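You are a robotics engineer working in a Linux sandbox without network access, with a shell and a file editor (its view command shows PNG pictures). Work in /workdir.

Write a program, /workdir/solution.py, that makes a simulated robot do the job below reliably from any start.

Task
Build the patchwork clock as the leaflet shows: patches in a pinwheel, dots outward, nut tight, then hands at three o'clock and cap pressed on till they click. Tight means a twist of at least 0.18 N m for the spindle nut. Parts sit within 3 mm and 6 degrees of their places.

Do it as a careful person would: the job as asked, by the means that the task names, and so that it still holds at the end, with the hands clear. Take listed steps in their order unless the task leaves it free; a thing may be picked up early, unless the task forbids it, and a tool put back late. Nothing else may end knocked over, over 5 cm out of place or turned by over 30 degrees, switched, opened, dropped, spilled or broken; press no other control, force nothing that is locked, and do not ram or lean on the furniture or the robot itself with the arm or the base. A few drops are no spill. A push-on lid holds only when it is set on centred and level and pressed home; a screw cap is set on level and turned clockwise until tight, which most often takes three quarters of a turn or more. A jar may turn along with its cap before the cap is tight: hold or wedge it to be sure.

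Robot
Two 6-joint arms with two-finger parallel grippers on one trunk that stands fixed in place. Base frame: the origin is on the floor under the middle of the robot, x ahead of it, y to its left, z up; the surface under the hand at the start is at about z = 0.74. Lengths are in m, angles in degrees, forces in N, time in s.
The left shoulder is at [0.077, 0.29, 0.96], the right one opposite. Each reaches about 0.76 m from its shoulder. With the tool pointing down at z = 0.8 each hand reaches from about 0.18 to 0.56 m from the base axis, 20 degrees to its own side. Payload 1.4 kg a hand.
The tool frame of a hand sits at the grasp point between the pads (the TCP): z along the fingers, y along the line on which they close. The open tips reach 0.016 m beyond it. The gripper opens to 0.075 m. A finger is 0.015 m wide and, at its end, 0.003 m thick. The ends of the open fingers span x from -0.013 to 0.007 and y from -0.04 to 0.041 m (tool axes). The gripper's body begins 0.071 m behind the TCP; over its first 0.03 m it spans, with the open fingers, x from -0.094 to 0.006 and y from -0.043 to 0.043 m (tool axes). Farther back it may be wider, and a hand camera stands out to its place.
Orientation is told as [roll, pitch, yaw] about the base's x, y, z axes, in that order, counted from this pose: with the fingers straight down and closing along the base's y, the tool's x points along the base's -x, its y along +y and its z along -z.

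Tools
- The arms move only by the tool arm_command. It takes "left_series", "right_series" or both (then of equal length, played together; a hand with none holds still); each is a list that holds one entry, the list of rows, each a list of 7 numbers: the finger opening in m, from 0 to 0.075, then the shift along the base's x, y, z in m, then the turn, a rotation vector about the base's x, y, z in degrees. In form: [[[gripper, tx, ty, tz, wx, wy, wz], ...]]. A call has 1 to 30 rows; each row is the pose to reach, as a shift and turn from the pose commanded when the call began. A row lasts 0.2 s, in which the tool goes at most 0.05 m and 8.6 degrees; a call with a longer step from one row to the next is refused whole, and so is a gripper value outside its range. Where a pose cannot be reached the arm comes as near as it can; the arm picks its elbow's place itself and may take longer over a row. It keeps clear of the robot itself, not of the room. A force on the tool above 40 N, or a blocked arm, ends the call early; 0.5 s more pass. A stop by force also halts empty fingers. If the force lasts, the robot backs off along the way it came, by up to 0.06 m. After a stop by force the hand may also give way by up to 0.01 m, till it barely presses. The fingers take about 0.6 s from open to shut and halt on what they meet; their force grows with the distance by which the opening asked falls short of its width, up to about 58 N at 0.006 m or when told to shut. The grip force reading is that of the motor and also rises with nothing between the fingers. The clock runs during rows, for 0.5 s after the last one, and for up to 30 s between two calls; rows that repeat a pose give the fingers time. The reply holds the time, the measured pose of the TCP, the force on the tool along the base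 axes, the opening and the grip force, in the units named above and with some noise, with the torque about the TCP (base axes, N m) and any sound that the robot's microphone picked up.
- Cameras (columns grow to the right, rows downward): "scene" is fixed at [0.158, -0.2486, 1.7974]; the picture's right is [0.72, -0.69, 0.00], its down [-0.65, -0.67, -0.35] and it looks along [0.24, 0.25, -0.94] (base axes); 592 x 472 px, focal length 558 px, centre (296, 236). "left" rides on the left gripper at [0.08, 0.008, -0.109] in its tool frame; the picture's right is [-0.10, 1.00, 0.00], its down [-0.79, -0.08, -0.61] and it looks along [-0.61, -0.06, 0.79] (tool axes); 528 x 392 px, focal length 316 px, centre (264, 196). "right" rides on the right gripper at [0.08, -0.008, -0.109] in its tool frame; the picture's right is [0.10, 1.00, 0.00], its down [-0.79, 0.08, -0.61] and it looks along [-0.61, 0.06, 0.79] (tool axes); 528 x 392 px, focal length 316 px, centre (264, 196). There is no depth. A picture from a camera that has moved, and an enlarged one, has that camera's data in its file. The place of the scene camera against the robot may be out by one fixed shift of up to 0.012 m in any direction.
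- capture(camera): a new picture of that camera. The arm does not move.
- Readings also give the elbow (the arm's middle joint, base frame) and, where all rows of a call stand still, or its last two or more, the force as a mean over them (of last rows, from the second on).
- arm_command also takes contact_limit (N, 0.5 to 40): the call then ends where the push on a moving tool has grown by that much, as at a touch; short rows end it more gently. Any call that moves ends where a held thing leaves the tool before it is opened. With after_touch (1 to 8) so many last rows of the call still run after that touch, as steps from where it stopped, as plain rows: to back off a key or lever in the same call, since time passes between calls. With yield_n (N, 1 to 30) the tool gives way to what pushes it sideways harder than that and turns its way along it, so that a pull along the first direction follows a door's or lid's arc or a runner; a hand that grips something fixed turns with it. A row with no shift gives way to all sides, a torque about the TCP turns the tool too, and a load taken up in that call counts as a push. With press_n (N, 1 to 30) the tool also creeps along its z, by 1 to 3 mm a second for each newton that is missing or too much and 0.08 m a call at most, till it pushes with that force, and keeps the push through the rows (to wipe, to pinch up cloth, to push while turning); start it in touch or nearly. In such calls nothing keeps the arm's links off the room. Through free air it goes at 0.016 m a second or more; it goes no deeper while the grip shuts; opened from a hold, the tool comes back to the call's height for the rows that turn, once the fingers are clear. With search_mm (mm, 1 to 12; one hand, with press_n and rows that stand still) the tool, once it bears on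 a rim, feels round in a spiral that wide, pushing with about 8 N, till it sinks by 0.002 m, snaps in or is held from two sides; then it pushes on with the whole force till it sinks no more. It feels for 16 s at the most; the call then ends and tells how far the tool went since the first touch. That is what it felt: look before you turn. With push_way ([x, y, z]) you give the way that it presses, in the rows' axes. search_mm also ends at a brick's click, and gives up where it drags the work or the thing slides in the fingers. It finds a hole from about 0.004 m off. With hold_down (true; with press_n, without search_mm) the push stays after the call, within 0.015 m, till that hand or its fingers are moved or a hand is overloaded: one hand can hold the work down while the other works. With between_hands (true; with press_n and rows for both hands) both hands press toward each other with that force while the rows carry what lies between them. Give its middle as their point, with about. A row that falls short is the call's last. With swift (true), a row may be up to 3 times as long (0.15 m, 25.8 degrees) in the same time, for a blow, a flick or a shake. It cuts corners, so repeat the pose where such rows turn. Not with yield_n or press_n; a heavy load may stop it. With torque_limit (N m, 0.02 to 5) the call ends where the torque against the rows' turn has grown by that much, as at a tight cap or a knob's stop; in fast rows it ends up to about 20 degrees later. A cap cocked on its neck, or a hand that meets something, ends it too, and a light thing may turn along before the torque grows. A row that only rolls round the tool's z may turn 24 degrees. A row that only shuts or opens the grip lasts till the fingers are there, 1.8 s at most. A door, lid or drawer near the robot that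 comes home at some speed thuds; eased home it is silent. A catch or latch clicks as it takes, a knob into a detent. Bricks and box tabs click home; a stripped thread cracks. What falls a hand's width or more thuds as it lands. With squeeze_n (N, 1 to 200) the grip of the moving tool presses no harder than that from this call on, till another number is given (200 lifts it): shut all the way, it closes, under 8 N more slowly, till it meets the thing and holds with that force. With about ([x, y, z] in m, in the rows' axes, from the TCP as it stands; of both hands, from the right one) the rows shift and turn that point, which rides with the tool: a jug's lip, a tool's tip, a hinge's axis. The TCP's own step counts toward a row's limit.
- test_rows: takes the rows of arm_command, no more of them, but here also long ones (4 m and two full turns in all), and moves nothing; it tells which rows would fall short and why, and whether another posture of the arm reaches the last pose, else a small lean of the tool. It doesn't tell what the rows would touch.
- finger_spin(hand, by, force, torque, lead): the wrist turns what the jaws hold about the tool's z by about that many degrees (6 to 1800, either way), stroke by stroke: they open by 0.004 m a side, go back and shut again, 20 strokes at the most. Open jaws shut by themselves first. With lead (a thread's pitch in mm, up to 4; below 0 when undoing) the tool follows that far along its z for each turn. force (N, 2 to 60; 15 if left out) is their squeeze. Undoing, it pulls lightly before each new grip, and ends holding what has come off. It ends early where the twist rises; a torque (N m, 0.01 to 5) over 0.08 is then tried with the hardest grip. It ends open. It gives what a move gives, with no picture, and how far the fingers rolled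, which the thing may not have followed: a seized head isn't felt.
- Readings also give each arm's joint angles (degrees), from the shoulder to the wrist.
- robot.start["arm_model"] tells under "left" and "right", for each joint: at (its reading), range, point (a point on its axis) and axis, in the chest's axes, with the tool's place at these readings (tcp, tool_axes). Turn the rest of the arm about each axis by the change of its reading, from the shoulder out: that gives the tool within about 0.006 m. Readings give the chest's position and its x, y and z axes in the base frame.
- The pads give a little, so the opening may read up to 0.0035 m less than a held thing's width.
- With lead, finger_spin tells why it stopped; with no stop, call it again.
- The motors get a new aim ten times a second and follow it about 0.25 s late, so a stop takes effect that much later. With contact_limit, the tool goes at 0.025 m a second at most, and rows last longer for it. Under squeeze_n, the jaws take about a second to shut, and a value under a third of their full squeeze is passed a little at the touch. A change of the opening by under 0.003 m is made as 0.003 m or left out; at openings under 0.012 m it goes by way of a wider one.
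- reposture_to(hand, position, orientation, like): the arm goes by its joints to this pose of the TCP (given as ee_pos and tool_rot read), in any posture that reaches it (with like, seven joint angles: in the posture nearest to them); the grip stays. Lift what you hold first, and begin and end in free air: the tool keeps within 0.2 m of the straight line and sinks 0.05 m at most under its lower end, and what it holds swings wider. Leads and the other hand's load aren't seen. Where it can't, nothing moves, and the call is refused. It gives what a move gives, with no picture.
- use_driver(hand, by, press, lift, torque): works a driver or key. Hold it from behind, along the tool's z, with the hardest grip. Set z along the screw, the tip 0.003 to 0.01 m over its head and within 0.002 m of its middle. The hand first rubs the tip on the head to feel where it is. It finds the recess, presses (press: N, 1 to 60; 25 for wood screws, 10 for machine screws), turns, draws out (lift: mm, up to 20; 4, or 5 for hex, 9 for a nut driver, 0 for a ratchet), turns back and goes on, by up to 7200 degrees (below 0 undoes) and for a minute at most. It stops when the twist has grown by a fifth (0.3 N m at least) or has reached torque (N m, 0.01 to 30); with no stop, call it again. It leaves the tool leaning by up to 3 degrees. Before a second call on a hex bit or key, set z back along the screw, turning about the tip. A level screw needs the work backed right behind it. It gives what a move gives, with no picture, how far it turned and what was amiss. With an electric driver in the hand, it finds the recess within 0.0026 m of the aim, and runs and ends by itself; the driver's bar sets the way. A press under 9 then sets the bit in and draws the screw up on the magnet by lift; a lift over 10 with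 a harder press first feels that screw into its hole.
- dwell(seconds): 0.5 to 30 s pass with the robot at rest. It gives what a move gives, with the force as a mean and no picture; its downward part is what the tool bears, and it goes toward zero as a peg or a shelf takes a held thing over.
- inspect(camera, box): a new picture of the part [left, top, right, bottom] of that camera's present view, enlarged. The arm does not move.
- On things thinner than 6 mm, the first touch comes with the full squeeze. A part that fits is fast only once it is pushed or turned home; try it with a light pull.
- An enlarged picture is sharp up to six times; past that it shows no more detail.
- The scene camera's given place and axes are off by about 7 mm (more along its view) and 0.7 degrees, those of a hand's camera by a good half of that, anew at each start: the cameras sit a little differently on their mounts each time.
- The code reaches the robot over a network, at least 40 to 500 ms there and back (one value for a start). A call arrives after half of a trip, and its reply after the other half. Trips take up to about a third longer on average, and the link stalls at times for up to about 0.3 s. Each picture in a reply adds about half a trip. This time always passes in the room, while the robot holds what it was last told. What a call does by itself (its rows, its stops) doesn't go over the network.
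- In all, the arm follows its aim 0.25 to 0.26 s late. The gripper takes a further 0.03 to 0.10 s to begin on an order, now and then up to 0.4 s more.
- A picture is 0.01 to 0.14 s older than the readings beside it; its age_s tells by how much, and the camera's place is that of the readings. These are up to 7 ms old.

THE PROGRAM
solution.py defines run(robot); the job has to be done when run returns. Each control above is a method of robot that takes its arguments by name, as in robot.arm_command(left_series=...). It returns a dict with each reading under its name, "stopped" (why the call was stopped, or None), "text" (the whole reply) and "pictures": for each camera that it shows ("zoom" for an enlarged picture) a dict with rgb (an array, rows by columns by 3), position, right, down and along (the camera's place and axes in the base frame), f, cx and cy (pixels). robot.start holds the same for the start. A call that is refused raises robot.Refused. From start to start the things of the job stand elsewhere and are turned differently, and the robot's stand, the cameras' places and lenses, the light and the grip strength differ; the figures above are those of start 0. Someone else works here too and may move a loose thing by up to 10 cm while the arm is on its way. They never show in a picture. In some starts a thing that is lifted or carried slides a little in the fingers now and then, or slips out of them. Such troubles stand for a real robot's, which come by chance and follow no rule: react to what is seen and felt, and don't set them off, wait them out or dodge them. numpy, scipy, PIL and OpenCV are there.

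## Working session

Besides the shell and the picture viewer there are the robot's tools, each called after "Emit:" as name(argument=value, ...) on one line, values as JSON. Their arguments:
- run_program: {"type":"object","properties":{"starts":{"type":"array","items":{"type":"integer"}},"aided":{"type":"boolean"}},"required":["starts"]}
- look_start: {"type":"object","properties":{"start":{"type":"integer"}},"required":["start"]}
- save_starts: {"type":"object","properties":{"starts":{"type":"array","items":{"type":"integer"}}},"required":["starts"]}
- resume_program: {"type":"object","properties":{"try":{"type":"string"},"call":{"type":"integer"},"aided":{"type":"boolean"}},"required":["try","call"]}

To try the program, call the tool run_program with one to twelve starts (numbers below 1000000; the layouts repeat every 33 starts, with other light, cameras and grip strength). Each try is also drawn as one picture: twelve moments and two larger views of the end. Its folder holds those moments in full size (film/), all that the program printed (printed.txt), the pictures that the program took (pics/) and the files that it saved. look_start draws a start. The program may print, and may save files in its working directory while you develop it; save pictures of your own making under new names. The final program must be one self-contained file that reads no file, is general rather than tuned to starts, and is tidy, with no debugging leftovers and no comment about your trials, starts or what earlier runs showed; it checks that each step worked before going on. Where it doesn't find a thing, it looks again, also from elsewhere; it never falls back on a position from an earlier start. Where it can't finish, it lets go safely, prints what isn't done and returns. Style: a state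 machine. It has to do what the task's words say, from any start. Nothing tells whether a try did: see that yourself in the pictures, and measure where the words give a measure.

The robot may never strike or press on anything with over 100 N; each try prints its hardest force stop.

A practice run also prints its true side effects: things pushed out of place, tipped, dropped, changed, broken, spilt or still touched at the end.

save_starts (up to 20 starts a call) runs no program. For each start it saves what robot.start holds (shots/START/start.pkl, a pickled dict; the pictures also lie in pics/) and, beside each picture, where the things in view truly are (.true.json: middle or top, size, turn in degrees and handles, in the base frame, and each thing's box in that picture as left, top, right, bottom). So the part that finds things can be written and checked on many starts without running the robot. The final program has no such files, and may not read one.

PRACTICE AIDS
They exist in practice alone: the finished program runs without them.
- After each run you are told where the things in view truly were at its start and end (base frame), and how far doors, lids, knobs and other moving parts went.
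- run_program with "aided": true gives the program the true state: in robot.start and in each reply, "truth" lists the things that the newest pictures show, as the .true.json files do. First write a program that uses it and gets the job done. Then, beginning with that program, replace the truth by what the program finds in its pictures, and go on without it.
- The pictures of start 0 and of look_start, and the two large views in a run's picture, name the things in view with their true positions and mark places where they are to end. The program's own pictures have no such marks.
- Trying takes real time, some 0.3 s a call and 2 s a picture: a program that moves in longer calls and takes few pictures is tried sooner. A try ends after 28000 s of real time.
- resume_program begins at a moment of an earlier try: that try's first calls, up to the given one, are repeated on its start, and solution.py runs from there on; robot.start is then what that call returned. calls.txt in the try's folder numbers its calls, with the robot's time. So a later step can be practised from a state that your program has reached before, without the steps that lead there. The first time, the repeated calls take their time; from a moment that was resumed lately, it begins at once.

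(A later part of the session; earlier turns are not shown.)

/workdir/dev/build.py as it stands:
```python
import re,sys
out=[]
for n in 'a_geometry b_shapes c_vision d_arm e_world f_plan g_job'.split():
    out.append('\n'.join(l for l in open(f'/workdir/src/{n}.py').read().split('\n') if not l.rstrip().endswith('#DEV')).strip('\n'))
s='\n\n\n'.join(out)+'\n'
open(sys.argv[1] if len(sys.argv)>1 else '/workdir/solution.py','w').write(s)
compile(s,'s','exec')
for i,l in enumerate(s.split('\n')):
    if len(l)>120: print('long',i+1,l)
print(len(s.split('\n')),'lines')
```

Emit:
run_program(starts=[150,151,152,153,154,155], aided=true)

```text
start 150: the program ran to its end; ended at 3518 s after 2973 calls; force stops 0; side effects: none; picture: runs/045_start150/film.png
truly, at the start (base frame, m): clock board middle [0.457, 0.107, 0.782], turned 89.0 degrees; clock patch middle [0.415, 0.257, 0.758], turned -10.0 degrees; clock patch middle [0.393, 0.36, 0.758], turned -87.0 degrees; clock patch middle [0.527, 0.284, 0.758], turned -104.0 degrees; clock patch middle [0.608, 0.397, 0.752], turned 126.0 degrees; hour strip middle [0.527, -0.037, 0.753], turned -163.0 degrees; hour strip middle [0.551, -0.102, 0.753], turned -91.0 degrees; hour strip middle [0.55, -0.158, 0.753], turned -91.0 degrees; hour strip middle [0.505, -0.23, 0.753], turned 10.0 degrees; centre square middle [0.426, -0.234, 0.755], turned 64.0 degrees; spindle nut middle [0.479, -0.146, 0.75], turned 82.0 degrees; hour hand middle [0.393, -0.023, 0.76], turned 175.0 degrees; minute hand middle [0.321, -0.168, 0.744], turned 12.0 degrees; spindle cap middle [0.459, -0.198, 0.752], turned 179.0 degrees; clock parts board middle [0.48, -0.128, 0.746], turned -91.0 degrees; patch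 board middle [0.445, 0.313, 0.743], turned -87.0 degrees
truly, at the end (base frame, m): clock board middle [0.455, 0.108, 0.782], turned 89.0 degrees; clock patch middle [0.426, 0.068, 0.776], turned 89.0 degrees; clock patch middle [0.427, 0.149, 0.776], turned -1.0 degrees; clock patch middle [0.508, 0.148, 0.776], turned -91.0 degrees; clock patch middle [0.507, 0.066, 0.776], turned 179.0 degrees; hour strip middle [0.507, 0.107, 0.771], turned -91.0 degrees; hour strip middle [0.468, 0.149, 0.771], turned -1.0 degrees; hour strip middle [0.466, 0.068, 0.771], turned 179.0 degrees; hour strip middle [0.426, 0.108, 0.771], turned 89.0 degrees; centre square middle [0.467, 0.108, 0.779], turned 88.0 degrees; spindle nut middle [0.467, 0.108, 0.792], turned -157.0 degrees; hour hand middle [0.467, 0.126, 0.803], turned 89.0 degrees; minute hand middle [0.437, 0.109, 0.813], turned 89.0 degrees; spindle cap middle [0.277, 0.009, 0.746], turned 72.0 degrees; patch board middle [0.445, 0.313, 0.743], turned -87.0 degrees; clock parts board middle [0.48, -0.128, 0.746], turned -91.0 degrees
While in state 'bring': practice drop
While in state 'bring': practice drop
While in state 'bring': practice drop
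While in state 'bring': the left arm was stopped: stopped in row 5 (left hand): the held thing left the tool; the commanded pose is now the measured one
While in state 'bring': practice drop
While in state 'bring': practice drop
While in state 'insert': the cap does not go in
While in state 'insert': the cap does not go in
While in state 'insert': the cap does not go in
While in state 'insert': the cap does not go in
While in state 'insert': the cap does not go in
While in state 'insert': the cap does not go in
While in state 'insert': the cap does not go in
While in state 'insert': the cap does not go in
While in state 'insert': the cap does not go in
While in state 'insert': the cap does not go in
While in state 'insert': the cap does not go in
While in state 'insert': the cap does not go in
While in state 'insert': the cap does not go in
While in state 'insert': the cap does not go in
While in state 'insert': the cap does not go in
While in state 'insert': the cap does not go in
Not done: cap.

start 151: the program ran to its end; ended at 1121 s after 1020 calls; force stops 0; side effects: none; picture: runs/045_start151/film.png
truly, at the start (base frame, m): clock board middle [0.46, -0.01, 0.782], turned -91.0 degrees; clock patch middle [0.433, 0.128, 0.758], turned 99.0 degrees; clock patch middle [0.356, 0.259, 0.756], turned -102.0 degrees; clock patch middle [0.598, 0.207, 0.752], turned 132.0 degrees; clock patch middle [0.515, 0.265, 0.758], turned 0.0 degrees; hour strip middle [0.585, -0.154, 0.753], turned 110.0 degrees; hour strip middle [0.55, -0.202, 0.753], turned -90.0 degrees; hour strip middle [0.56, -0.26, 0.753], turned -87.0 degrees; hour strip middle [0.421, -0.334, 0.753], turned 166.0 degrees; centre square middle [0.49, -0.337, 0.755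], turned -90.0 degrees; spindle nut middle [0.492, -0.263, 0.75], turned -29.0 degrees; hour hand middle [0.437, -0.188, 0.75], turned -41.0 degrees; minute hand middle [0.365, -0.278, 0.755], turned -86.0 degrees; spindle cap middle [0.46, -0.3, 0.752], turned 180.0 degrees; clock parts board middle [0.48, -0.23, 0.746], turned -90.0 degrees; patch board middle [0.465, 0.215, 0.743], turned -90.0 degrees
truly, at the end (base frame, m): clock board middle [0.46, -0.005, 0.782], turned -91.0 degrees; clock patch middle [0.489, 0.035, 0.776], turned -91.0 degrees; clock patch middle [0.488, -0.046, 0.776], turned 179.0 degrees; clock patch middle [0.639, -0.008, 0.752], turned 85.0 degrees; clock patch middle [0.515, 0.265, 0.758], turned 0.0 degrees; hour strip middle [0.447, -0.046, 0.771], turned 180.0 degrees; hour strip middle [0.448, 0.035, 0.771], turned -1.0 degrees; hour strip middle [0.488, -0.006, 0.771], turned -91.0 degrees; hour strip middle [0.407, -0.004, 0.771], turned 89.0 degrees; centre square middle [0.448, -0.005, 0.779], turned 93.0 degrees; spindle nut middle [0.492, -0.263, 0.75], turned -29.0 degrees; hour hand middle [0.437, -0.188, 0.75], turned -41.0 degrees; minute hand middle [0.365, -0.278, 0.755], turned -86.0 degrees; spindle cap middle [0.46, -0.3, 0.752], turned 180.0 degrees; clock parts board middle [0.48, -0.23, 0.746], turned -90.0 degrees; patch board middle [0.465, 0.215, 0.743], turned -90.0 degrees
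While in state 'bring': practice drop
While in state 'bring': practice drop
While in state 'plan': there is no way to take the yellow patch
While in state 'plan': there is no way to take the yellow patch
While in state 'plan': there is no way to take the yellow patch
While in state 'plan': there is no way to take the yellow patch
While in state 'plan': there is no way to take the yellow patch
While in state 'plan': there is no way to take the yellow patch
While in state 'plan': there is no way to take the yellow patch
While in state 'plan': there is no way to take the yellow patch
While in state 'plan': there is no way to take the yellow patch
While in state 'plan': there is no way to take the yellow patch
While in state 'plan': there is no way to take the yellow patch
While in state 'plan': there is no way to take the yellow patch
While in state 'plan': there is no way to take the yellow patch
While in state 'plan': there is no way to take the yellow patch
While in state 'plan': there is no way to take the yellow patch
While in state 'plan': there is no way to take the yellow patch
While in state 'plan': there is no way to take the yellow patch
While in state 'plan': there is no way to take the yellow patch
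While in state 'plan': there is no way to take the yellow patch
While in state 'plan': there is no way to take the yellow patch
While in state 'plan': there is no way to take the yellow patch
While in state 'plan': there is no way to take the yellow patch
While in state 'plan': there is no way to take the yellow patch
Not done: yellow patch, blue patch, nut, hour hand, minute hand, cap.

start 152: the program ran to its end; ended at 2217 s after 1532 calls; force stops 0; side effects: none; picture: runs/045_start152/film.png
truly, at the start (base frame, m): clock board middle [0.457, -0.05, 0.782], turned -90.0 degrees; clock patch middle [0.371, 0.081, 0.758], turned -103.0 degrees; clock patch middle [0.369, 0.254, 0.758], turned 19.0 degrees; clock patch middle [0.582, 0.111, 0.752], turned -7.0 degrees; clock patch middle [0.558, 0.25, 0.758], turned 126.0 degrees; hour strip middle [0.556, -0.178, 0.753], turned 138.0 degrees; hour strip middle [0.501, -0.283, 0.753], turned 177.0 degrees; hour strip middle [0.565, -0.296, 0.753], turned 80.0 degrees; hour strip middle [0.554, -0.379, 0.753], turned 108.0 degrees; centre square middle [0.424, -0.383, 0.755], turned 153.0 degrees; spindle nut middle [0.45, -0.218, 0.75], turned -161.0 degrees; hour hand middle [0.393, -0.205, 0.757], turned -94.0 degrees; minute hand middle [0.325, -0.325, 0.744], turned 140.0 degrees; spindle cap middle [0.491, -0.356, 0.752], turned 52.0 degrees; clock parts board middle [0.483, -0.277, 0.746], turned -94.0 degrees; patch board middle [0.465, 0.165, 0.743], turned -90.0 degrees
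truly, at the end (base frame, m): clock board middle [0.457, -0.05, 0.782], turned -90.0 degrees; clock patch middle [0.486, -0.009, 0.776], turned -90.0 degrees; clock patch middle [0.485, -0.09, 0.776], turned 180.0 degrees; clock patch middle [0.404, -0.09, 0.776], turned 90.0 degrees; clock patch middle [0.405, -0.009, 0.776], turned 0.0 degrees; hour strip middle [0.405, -0.049, 0.771], turned 90.0 degrees; hour strip middle [0.446, -0.009, 0.771], turned 0.0 degrees; hour strip middle [0.445, -0.09, 0.771], turned 180.0 degrees; hour strip middle [0.486, -0.05, 0.771], turned -90.0 degrees; centre square middle [0.445, -0.05, 0.779], turned -91.0 degrees; spindle nut middle [0.445, -0.05, 0.792], turned 50.0 degrees; hour hand middle [0.445, -0.068, 0.803], turned -90.0 degrees; minute hand middle [0.475, -0.049, 0.813], turned -90.0 degrees; spindle cap middle [0.445, -0.05, 0.825], turned 110.0 degrees; clock parts board middle [0.483, -0.278, 0.746], turned -94.0 degrees; patch board middle [0.465, 0.165, 0.743], turned -90.0 degrees
While in state 'bring': practice drop
While in state 'bring': practice drop
While in state 'bring': practice drop
While in state 'bring': practice drop
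While in state 'bring': practice drop
While in state 'bring': practice drop
While in state 'bring': practice drop
The clock is built.

start 153: the program ran to its end; ended at 1307 s after 867 calls; force stops 0; side effects: none; picture: runs/045_start153/film.png
truly, at the start (base frame, m): clock board middle [0.444, 0.05, 0.782], turned -88.0 degrees; clock patch middle [0.387, 0.227, 0.758], turned -75.0 degrees; clock patch middle [0.385, 0.321, 0.758], turned -62.0 degrees; clock patch middle [0.557, 0.195, 0.758], turned -171.0 degrees; clock patch middle [0.499, 0.36, 0.758], turned -53.0 degrees; hour strip middle [0.477, -0.081, 0.753], turned -165.0 degrees; hour strip middle [0.55, -0.152, 0.753], turned -90.0 degrees; hour strip middle [0.589, -0.072, 0.753], turned -158.0 degrees; hour strip middle [0.483, -0.286, 0.753], turned -81.0 degrees; centre square middle [0.423, -0.084, 0.755], turned 16.0 degrees; spindle nut middle [0.46, -0.18, 0.75], turned 180.0 degrees; hour hand middle [0.352, -0.094, 0.744], turned 79.0 degrees; minute hand middle [0.349, -0.216, 0.752], turned 89.0 degrees; spindle cap middle [0.436, -0.218, 0.752], turned -50.0 degrees; clock parts board middle [0.48, -0.18, 0.746], turned -90.0 degrees; patch board middle [0.465, 0.265, 0.743], turned -90.0 degrees
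truly, at the end (base frame, m): clock board middle [0.443, 0.05, 0.782], turned -88.0 degrees; clock patch middle [0.387, 0.227, 0.758], turned -75.0 degrees; clock patch middle [0.385, 0.321, 0.758], turned -62.0 degrees; clock patch middle [0.557, 0.195, 0.758], turned -171.0 degrees; clock patch middle [0.499, 0.36, 0.758], turned -53.0 degrees; hour strip middle [0.432, 0.009, 0.771], turned -178.0 degrees; hour strip middle [0.641, -0.116, 0.748], turned 19.0 degrees; hour strip middle [0.391, 0.049, 0.771], turned 92.0 degrees; hour strip middle [0.483, -0.286, 0.753], turned -81.0 degrees; centre square middle [0.432, 0.05, 0.779], turned 92.0 degrees; spindle nut middle [0.46, -0.18, 0.75], turned 180.0 degrees; hour hand middle [0.352, -0.094, 0.744], turned 79.0 degrees; minute hand middle [0.349, -0.216, 0.752], turned 89.0 degrees; patch board middle [0.465, 0.265, 0.743], turned -90.0 degrees; clock parts board middle [0.48, -0.18, 0.746], turned -90.0 degrees
While in state 'bring': practice drop
While in state 'pick': a straight move is out of reach
While in state 'bring': practice drop
While in state 'plan': there is no way to take the strip 3
While in state 'plan': there is no way to take the strip 3
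While in state 'plan': there is no way to take the strip 3
While in state 'plan': there is no way to take the strip 3
While in state 'plan': there is no way to take the strip 3
While in state 'plan': there is no way to take the strip 3
While in state 'plan': there is no way to take the strip 3
While in state 'plan': there is no way to take the strip 3
While in state 'plan': there is no way to take the strip 3
While in state 'plan': there is no way to take the strip 3
While in state 'plan': there is no way to take the strip 3
While in state 'plan': there is no way to take the strip 3
While in state 'plan': there is no way to take the strip 3
While in state 'plan': there is no way to take the strip 3
While in state 'plan': there is no way to take the strip 3
While in state 'plan': there is no way to take the strip 3
While in state 'plan': there is no way to take the strip 3
While in state 'plan': there is no way to take the strip 3
While in state 'plan': there is no way to take the strip 3
While in state 'plan': there is no way to take the strip 3
While in state 'plan': there is no way to take the strip 3
While in state 'plan': there is no way to take the strip 3
While in state 'plan': there is no way to take the strip 3
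Not done: strip 3, strip 4, red patch, teal patch, yellow patch, blue patch, nut, hour hand, minute hand, cap.

start 154: the program ran to its end; ended at 1084 s after 834 calls; force stops 0; side effects: none; picture: runs/045_start154/film.png
truly, at the start (base frame, m): clock board middle [0.475, 0.041, 0.782], turned -92.0 degrees; clock patch middle [0.376, 0.192, 0.758], turned 150.0 degrees; clock patch middle [0.382, 0.32, 0.758], turned -98.0 degrees; clock patch middle [0.501, 0.189, 0.758], turned 23.0 degrees; clock patch middle [0.546, 0.361, 0.758], turned 96.0 degrees; hour strip middle [0.423, -0.117, 0.753], turned 2.0 degrees; hour strip middle [0.55, -0.152, 0.753], turned -90.0 degrees; hour strip middle [0.55, -0.208, 0.753], turned -90.0 degrees; hour strip middle [0.536, -0.279, 0.753], turned -2.0 degrees; centre square middle [0.51, -0.082, 0.755], turned 176.0 degrees; spindle nut middle [0.476, -0.133, 0.75], turned -1.0 degrees; hour hand middle [0.385, -0.114, 0.757], turned -90.0 degrees; minute hand middle [0.336, -0.201, 0.744], turned 37.0 degrees; spindle cap middle [0.47, -0.28, 0.752], turned 147.0 degrees; patch board middle [0.465, 0.265, 0.743], turned -90.0 degrees; clock parts board middle [0.48, -0.18, 0.746], turned -90.0 degrees
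truly, at the end (base frame, m): clock board middle [0.475, 0.041, 0.782], turned -91.0 degrees; clock patch middle [0.376, 0.192, 0.758], turned 150.0 degrees; clock patch middle [0.382, 0.32, 0.758], turned -98.0 degrees; clock patch middle [0.501, 0.189, 0.758], turned 23.0 degrees; clock patch middle [0.546, 0.361, 0.758], turned 96.0 degrees; hour strip middle [0.423, -0.117, 0.753], turned 2.0 degrees; hour strip middle [0.463, 0.082, 0.771], turned -1.0 degrees; hour strip middle [0.547, -0.208, 0.753], turned -92.0 degrees; hour strip middle [0.651, -0.189, 0.751], turned 14.0 degrees; centre square middle [0.462, 0.041, 0.779], turned -180.0 degrees; spindle nut middle [0.476, -0.133, 0.75], turned -1.0 degrees; hour hand middle [0.385, -0.114, 0.757], turned -90.0 degrees; minute hand middle [0.336, -0.201, 0.744], turned 37.0 degrees; spindle cap middle [0.47, -0.28, 0.752], turned 147.0 degrees; patch board middle [0.465, 0.265, 0.743], turned -90.0 degrees; clock parts board middle [0.48, -0.18, 0.746], turned -90.0 degrees
While in state 'bring': practice drop
While in state 'bring': practice drop
While in state 'pick': the strip 2 has tipped over
The strip 2 is nowhere to be seen.
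Not done: strip 2, strip 3, strip 4, red patch, teal patch, yellow patch, blue patch, nut, hour hand, minute hand, cap.

start 155: the program ran to its end; ended at 1177 s after 1006 calls; force stops 0; side effects: none; picture: runs/045_start155/film.png
truly, at the start (base frame, m): clock board middle [0.389, 0.048, 0.782], turned -95.0 degrees; clock patch middle [0.397, 0.199, 0.758], turned -129.0 degrees; clock patch middle [0.334, 0.293, 0.752], turned 127.0 degrees; clock patch middle [0.498, 0.216, 0.758], turned -19.0 degrees; clock patch middle [0.529, 0.347, 0.758], turned 136.0 degrees; hour strip middle [0.578, -0.108, 0.753], turned -24.0 degrees; hour strip middle [0.504, -0.142, 0.753], turned -82.0 degrees; hour strip middle [0.528, -0.195, 0.753], turned -69.0 degrees; hour strip middle [0.576, -0.261, 0.753], turned -20.0 degrees; centre square middle [0.444, -0.09, 0.755], turned -41.0 degrees; spindle nut middle [0.442, -0.183, 0.75], turned 5.0 degrees; hour hand middle [0.385, -0.114, 0.757], turned -90.0 degrees; minute hand middle [0.355, -0.226, 0.745], turned -106.0 degrees; spindle cap middle [0.436, -0.282, 0.752], turned 114.0 degrees; patch board middle [0.469, 0.265, 0.743], turned -88.0 degrees; clock parts board middle [0.48, -0.18, 0.746], turned -90.0 degrees
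truly, at the end (base frame, m): clock board middle [0.389, 0.048, 0.782], turned -95.0 degrees; clock patch middle [0.194, -0.19, 0.752], turned 71.0 degrees; clock patch middle [0.334, 0.293, 0.752], turned 127.0 degrees; clock patch middle [0.498, 0.216, 0.758], turned -19.0 degrees; clock patch middle [0.529, 0.347, 0.758], turned 136.0 degrees; hour strip middle [0.38, 0.089, 0.771], turned -5.0 degrees; hour strip middle [0.373, 0.009, 0.771], turned 175.0 degrees; hour strip middle [0.336, 0.052, 0.771], turned 85.0 degrees; hour strip middle [0.417, 0.045, 0.771], turned -95.0 degrees; centre square middle [0.376, 0.049, 0.779], turned -95.0 degrees; spindle nut middle [0.442, -0.183, 0.75], turned 5.0 degrees; hour hand middle [0.385, -0.114, 0.757], turned -90.0 degrees; minute hand middle [0.355, -0.226, 0.745], turned -106.0 degrees; spindle cap middle [0.436, -0.282, 0.752], turned 114.0 degrees; patch board middle [0.469, 0.265, 0.743], turned -88.0 degrees; clock parts board middle [0.48, -0.18, 0.746], turned -90.0 degrees
While in state 'bring': practice drop
While in state 'bring': practice drop
While in state 'bring': practice drop
While in state 'bring': practice drop
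While in state 'plan': there is no way to take the red patch
While in state 'plan': there is no way to take the red patch
While in state 'plan': there is no way to take the red patch
While in state 'plan': there is no way to take the red patch
While in state 'plan': there is no way to take the red patch
While in state 'plan': there is no way to take the red patch
While in state 'plan': there is no way to take the red patch
While in state 'plan': there is no way to take the red patch
While in state 'plan': there is no way to take the red patch
Not done: red patch, teal patch, yellow patch, blue patch, nut, hour hand, minute hand, cap.
```

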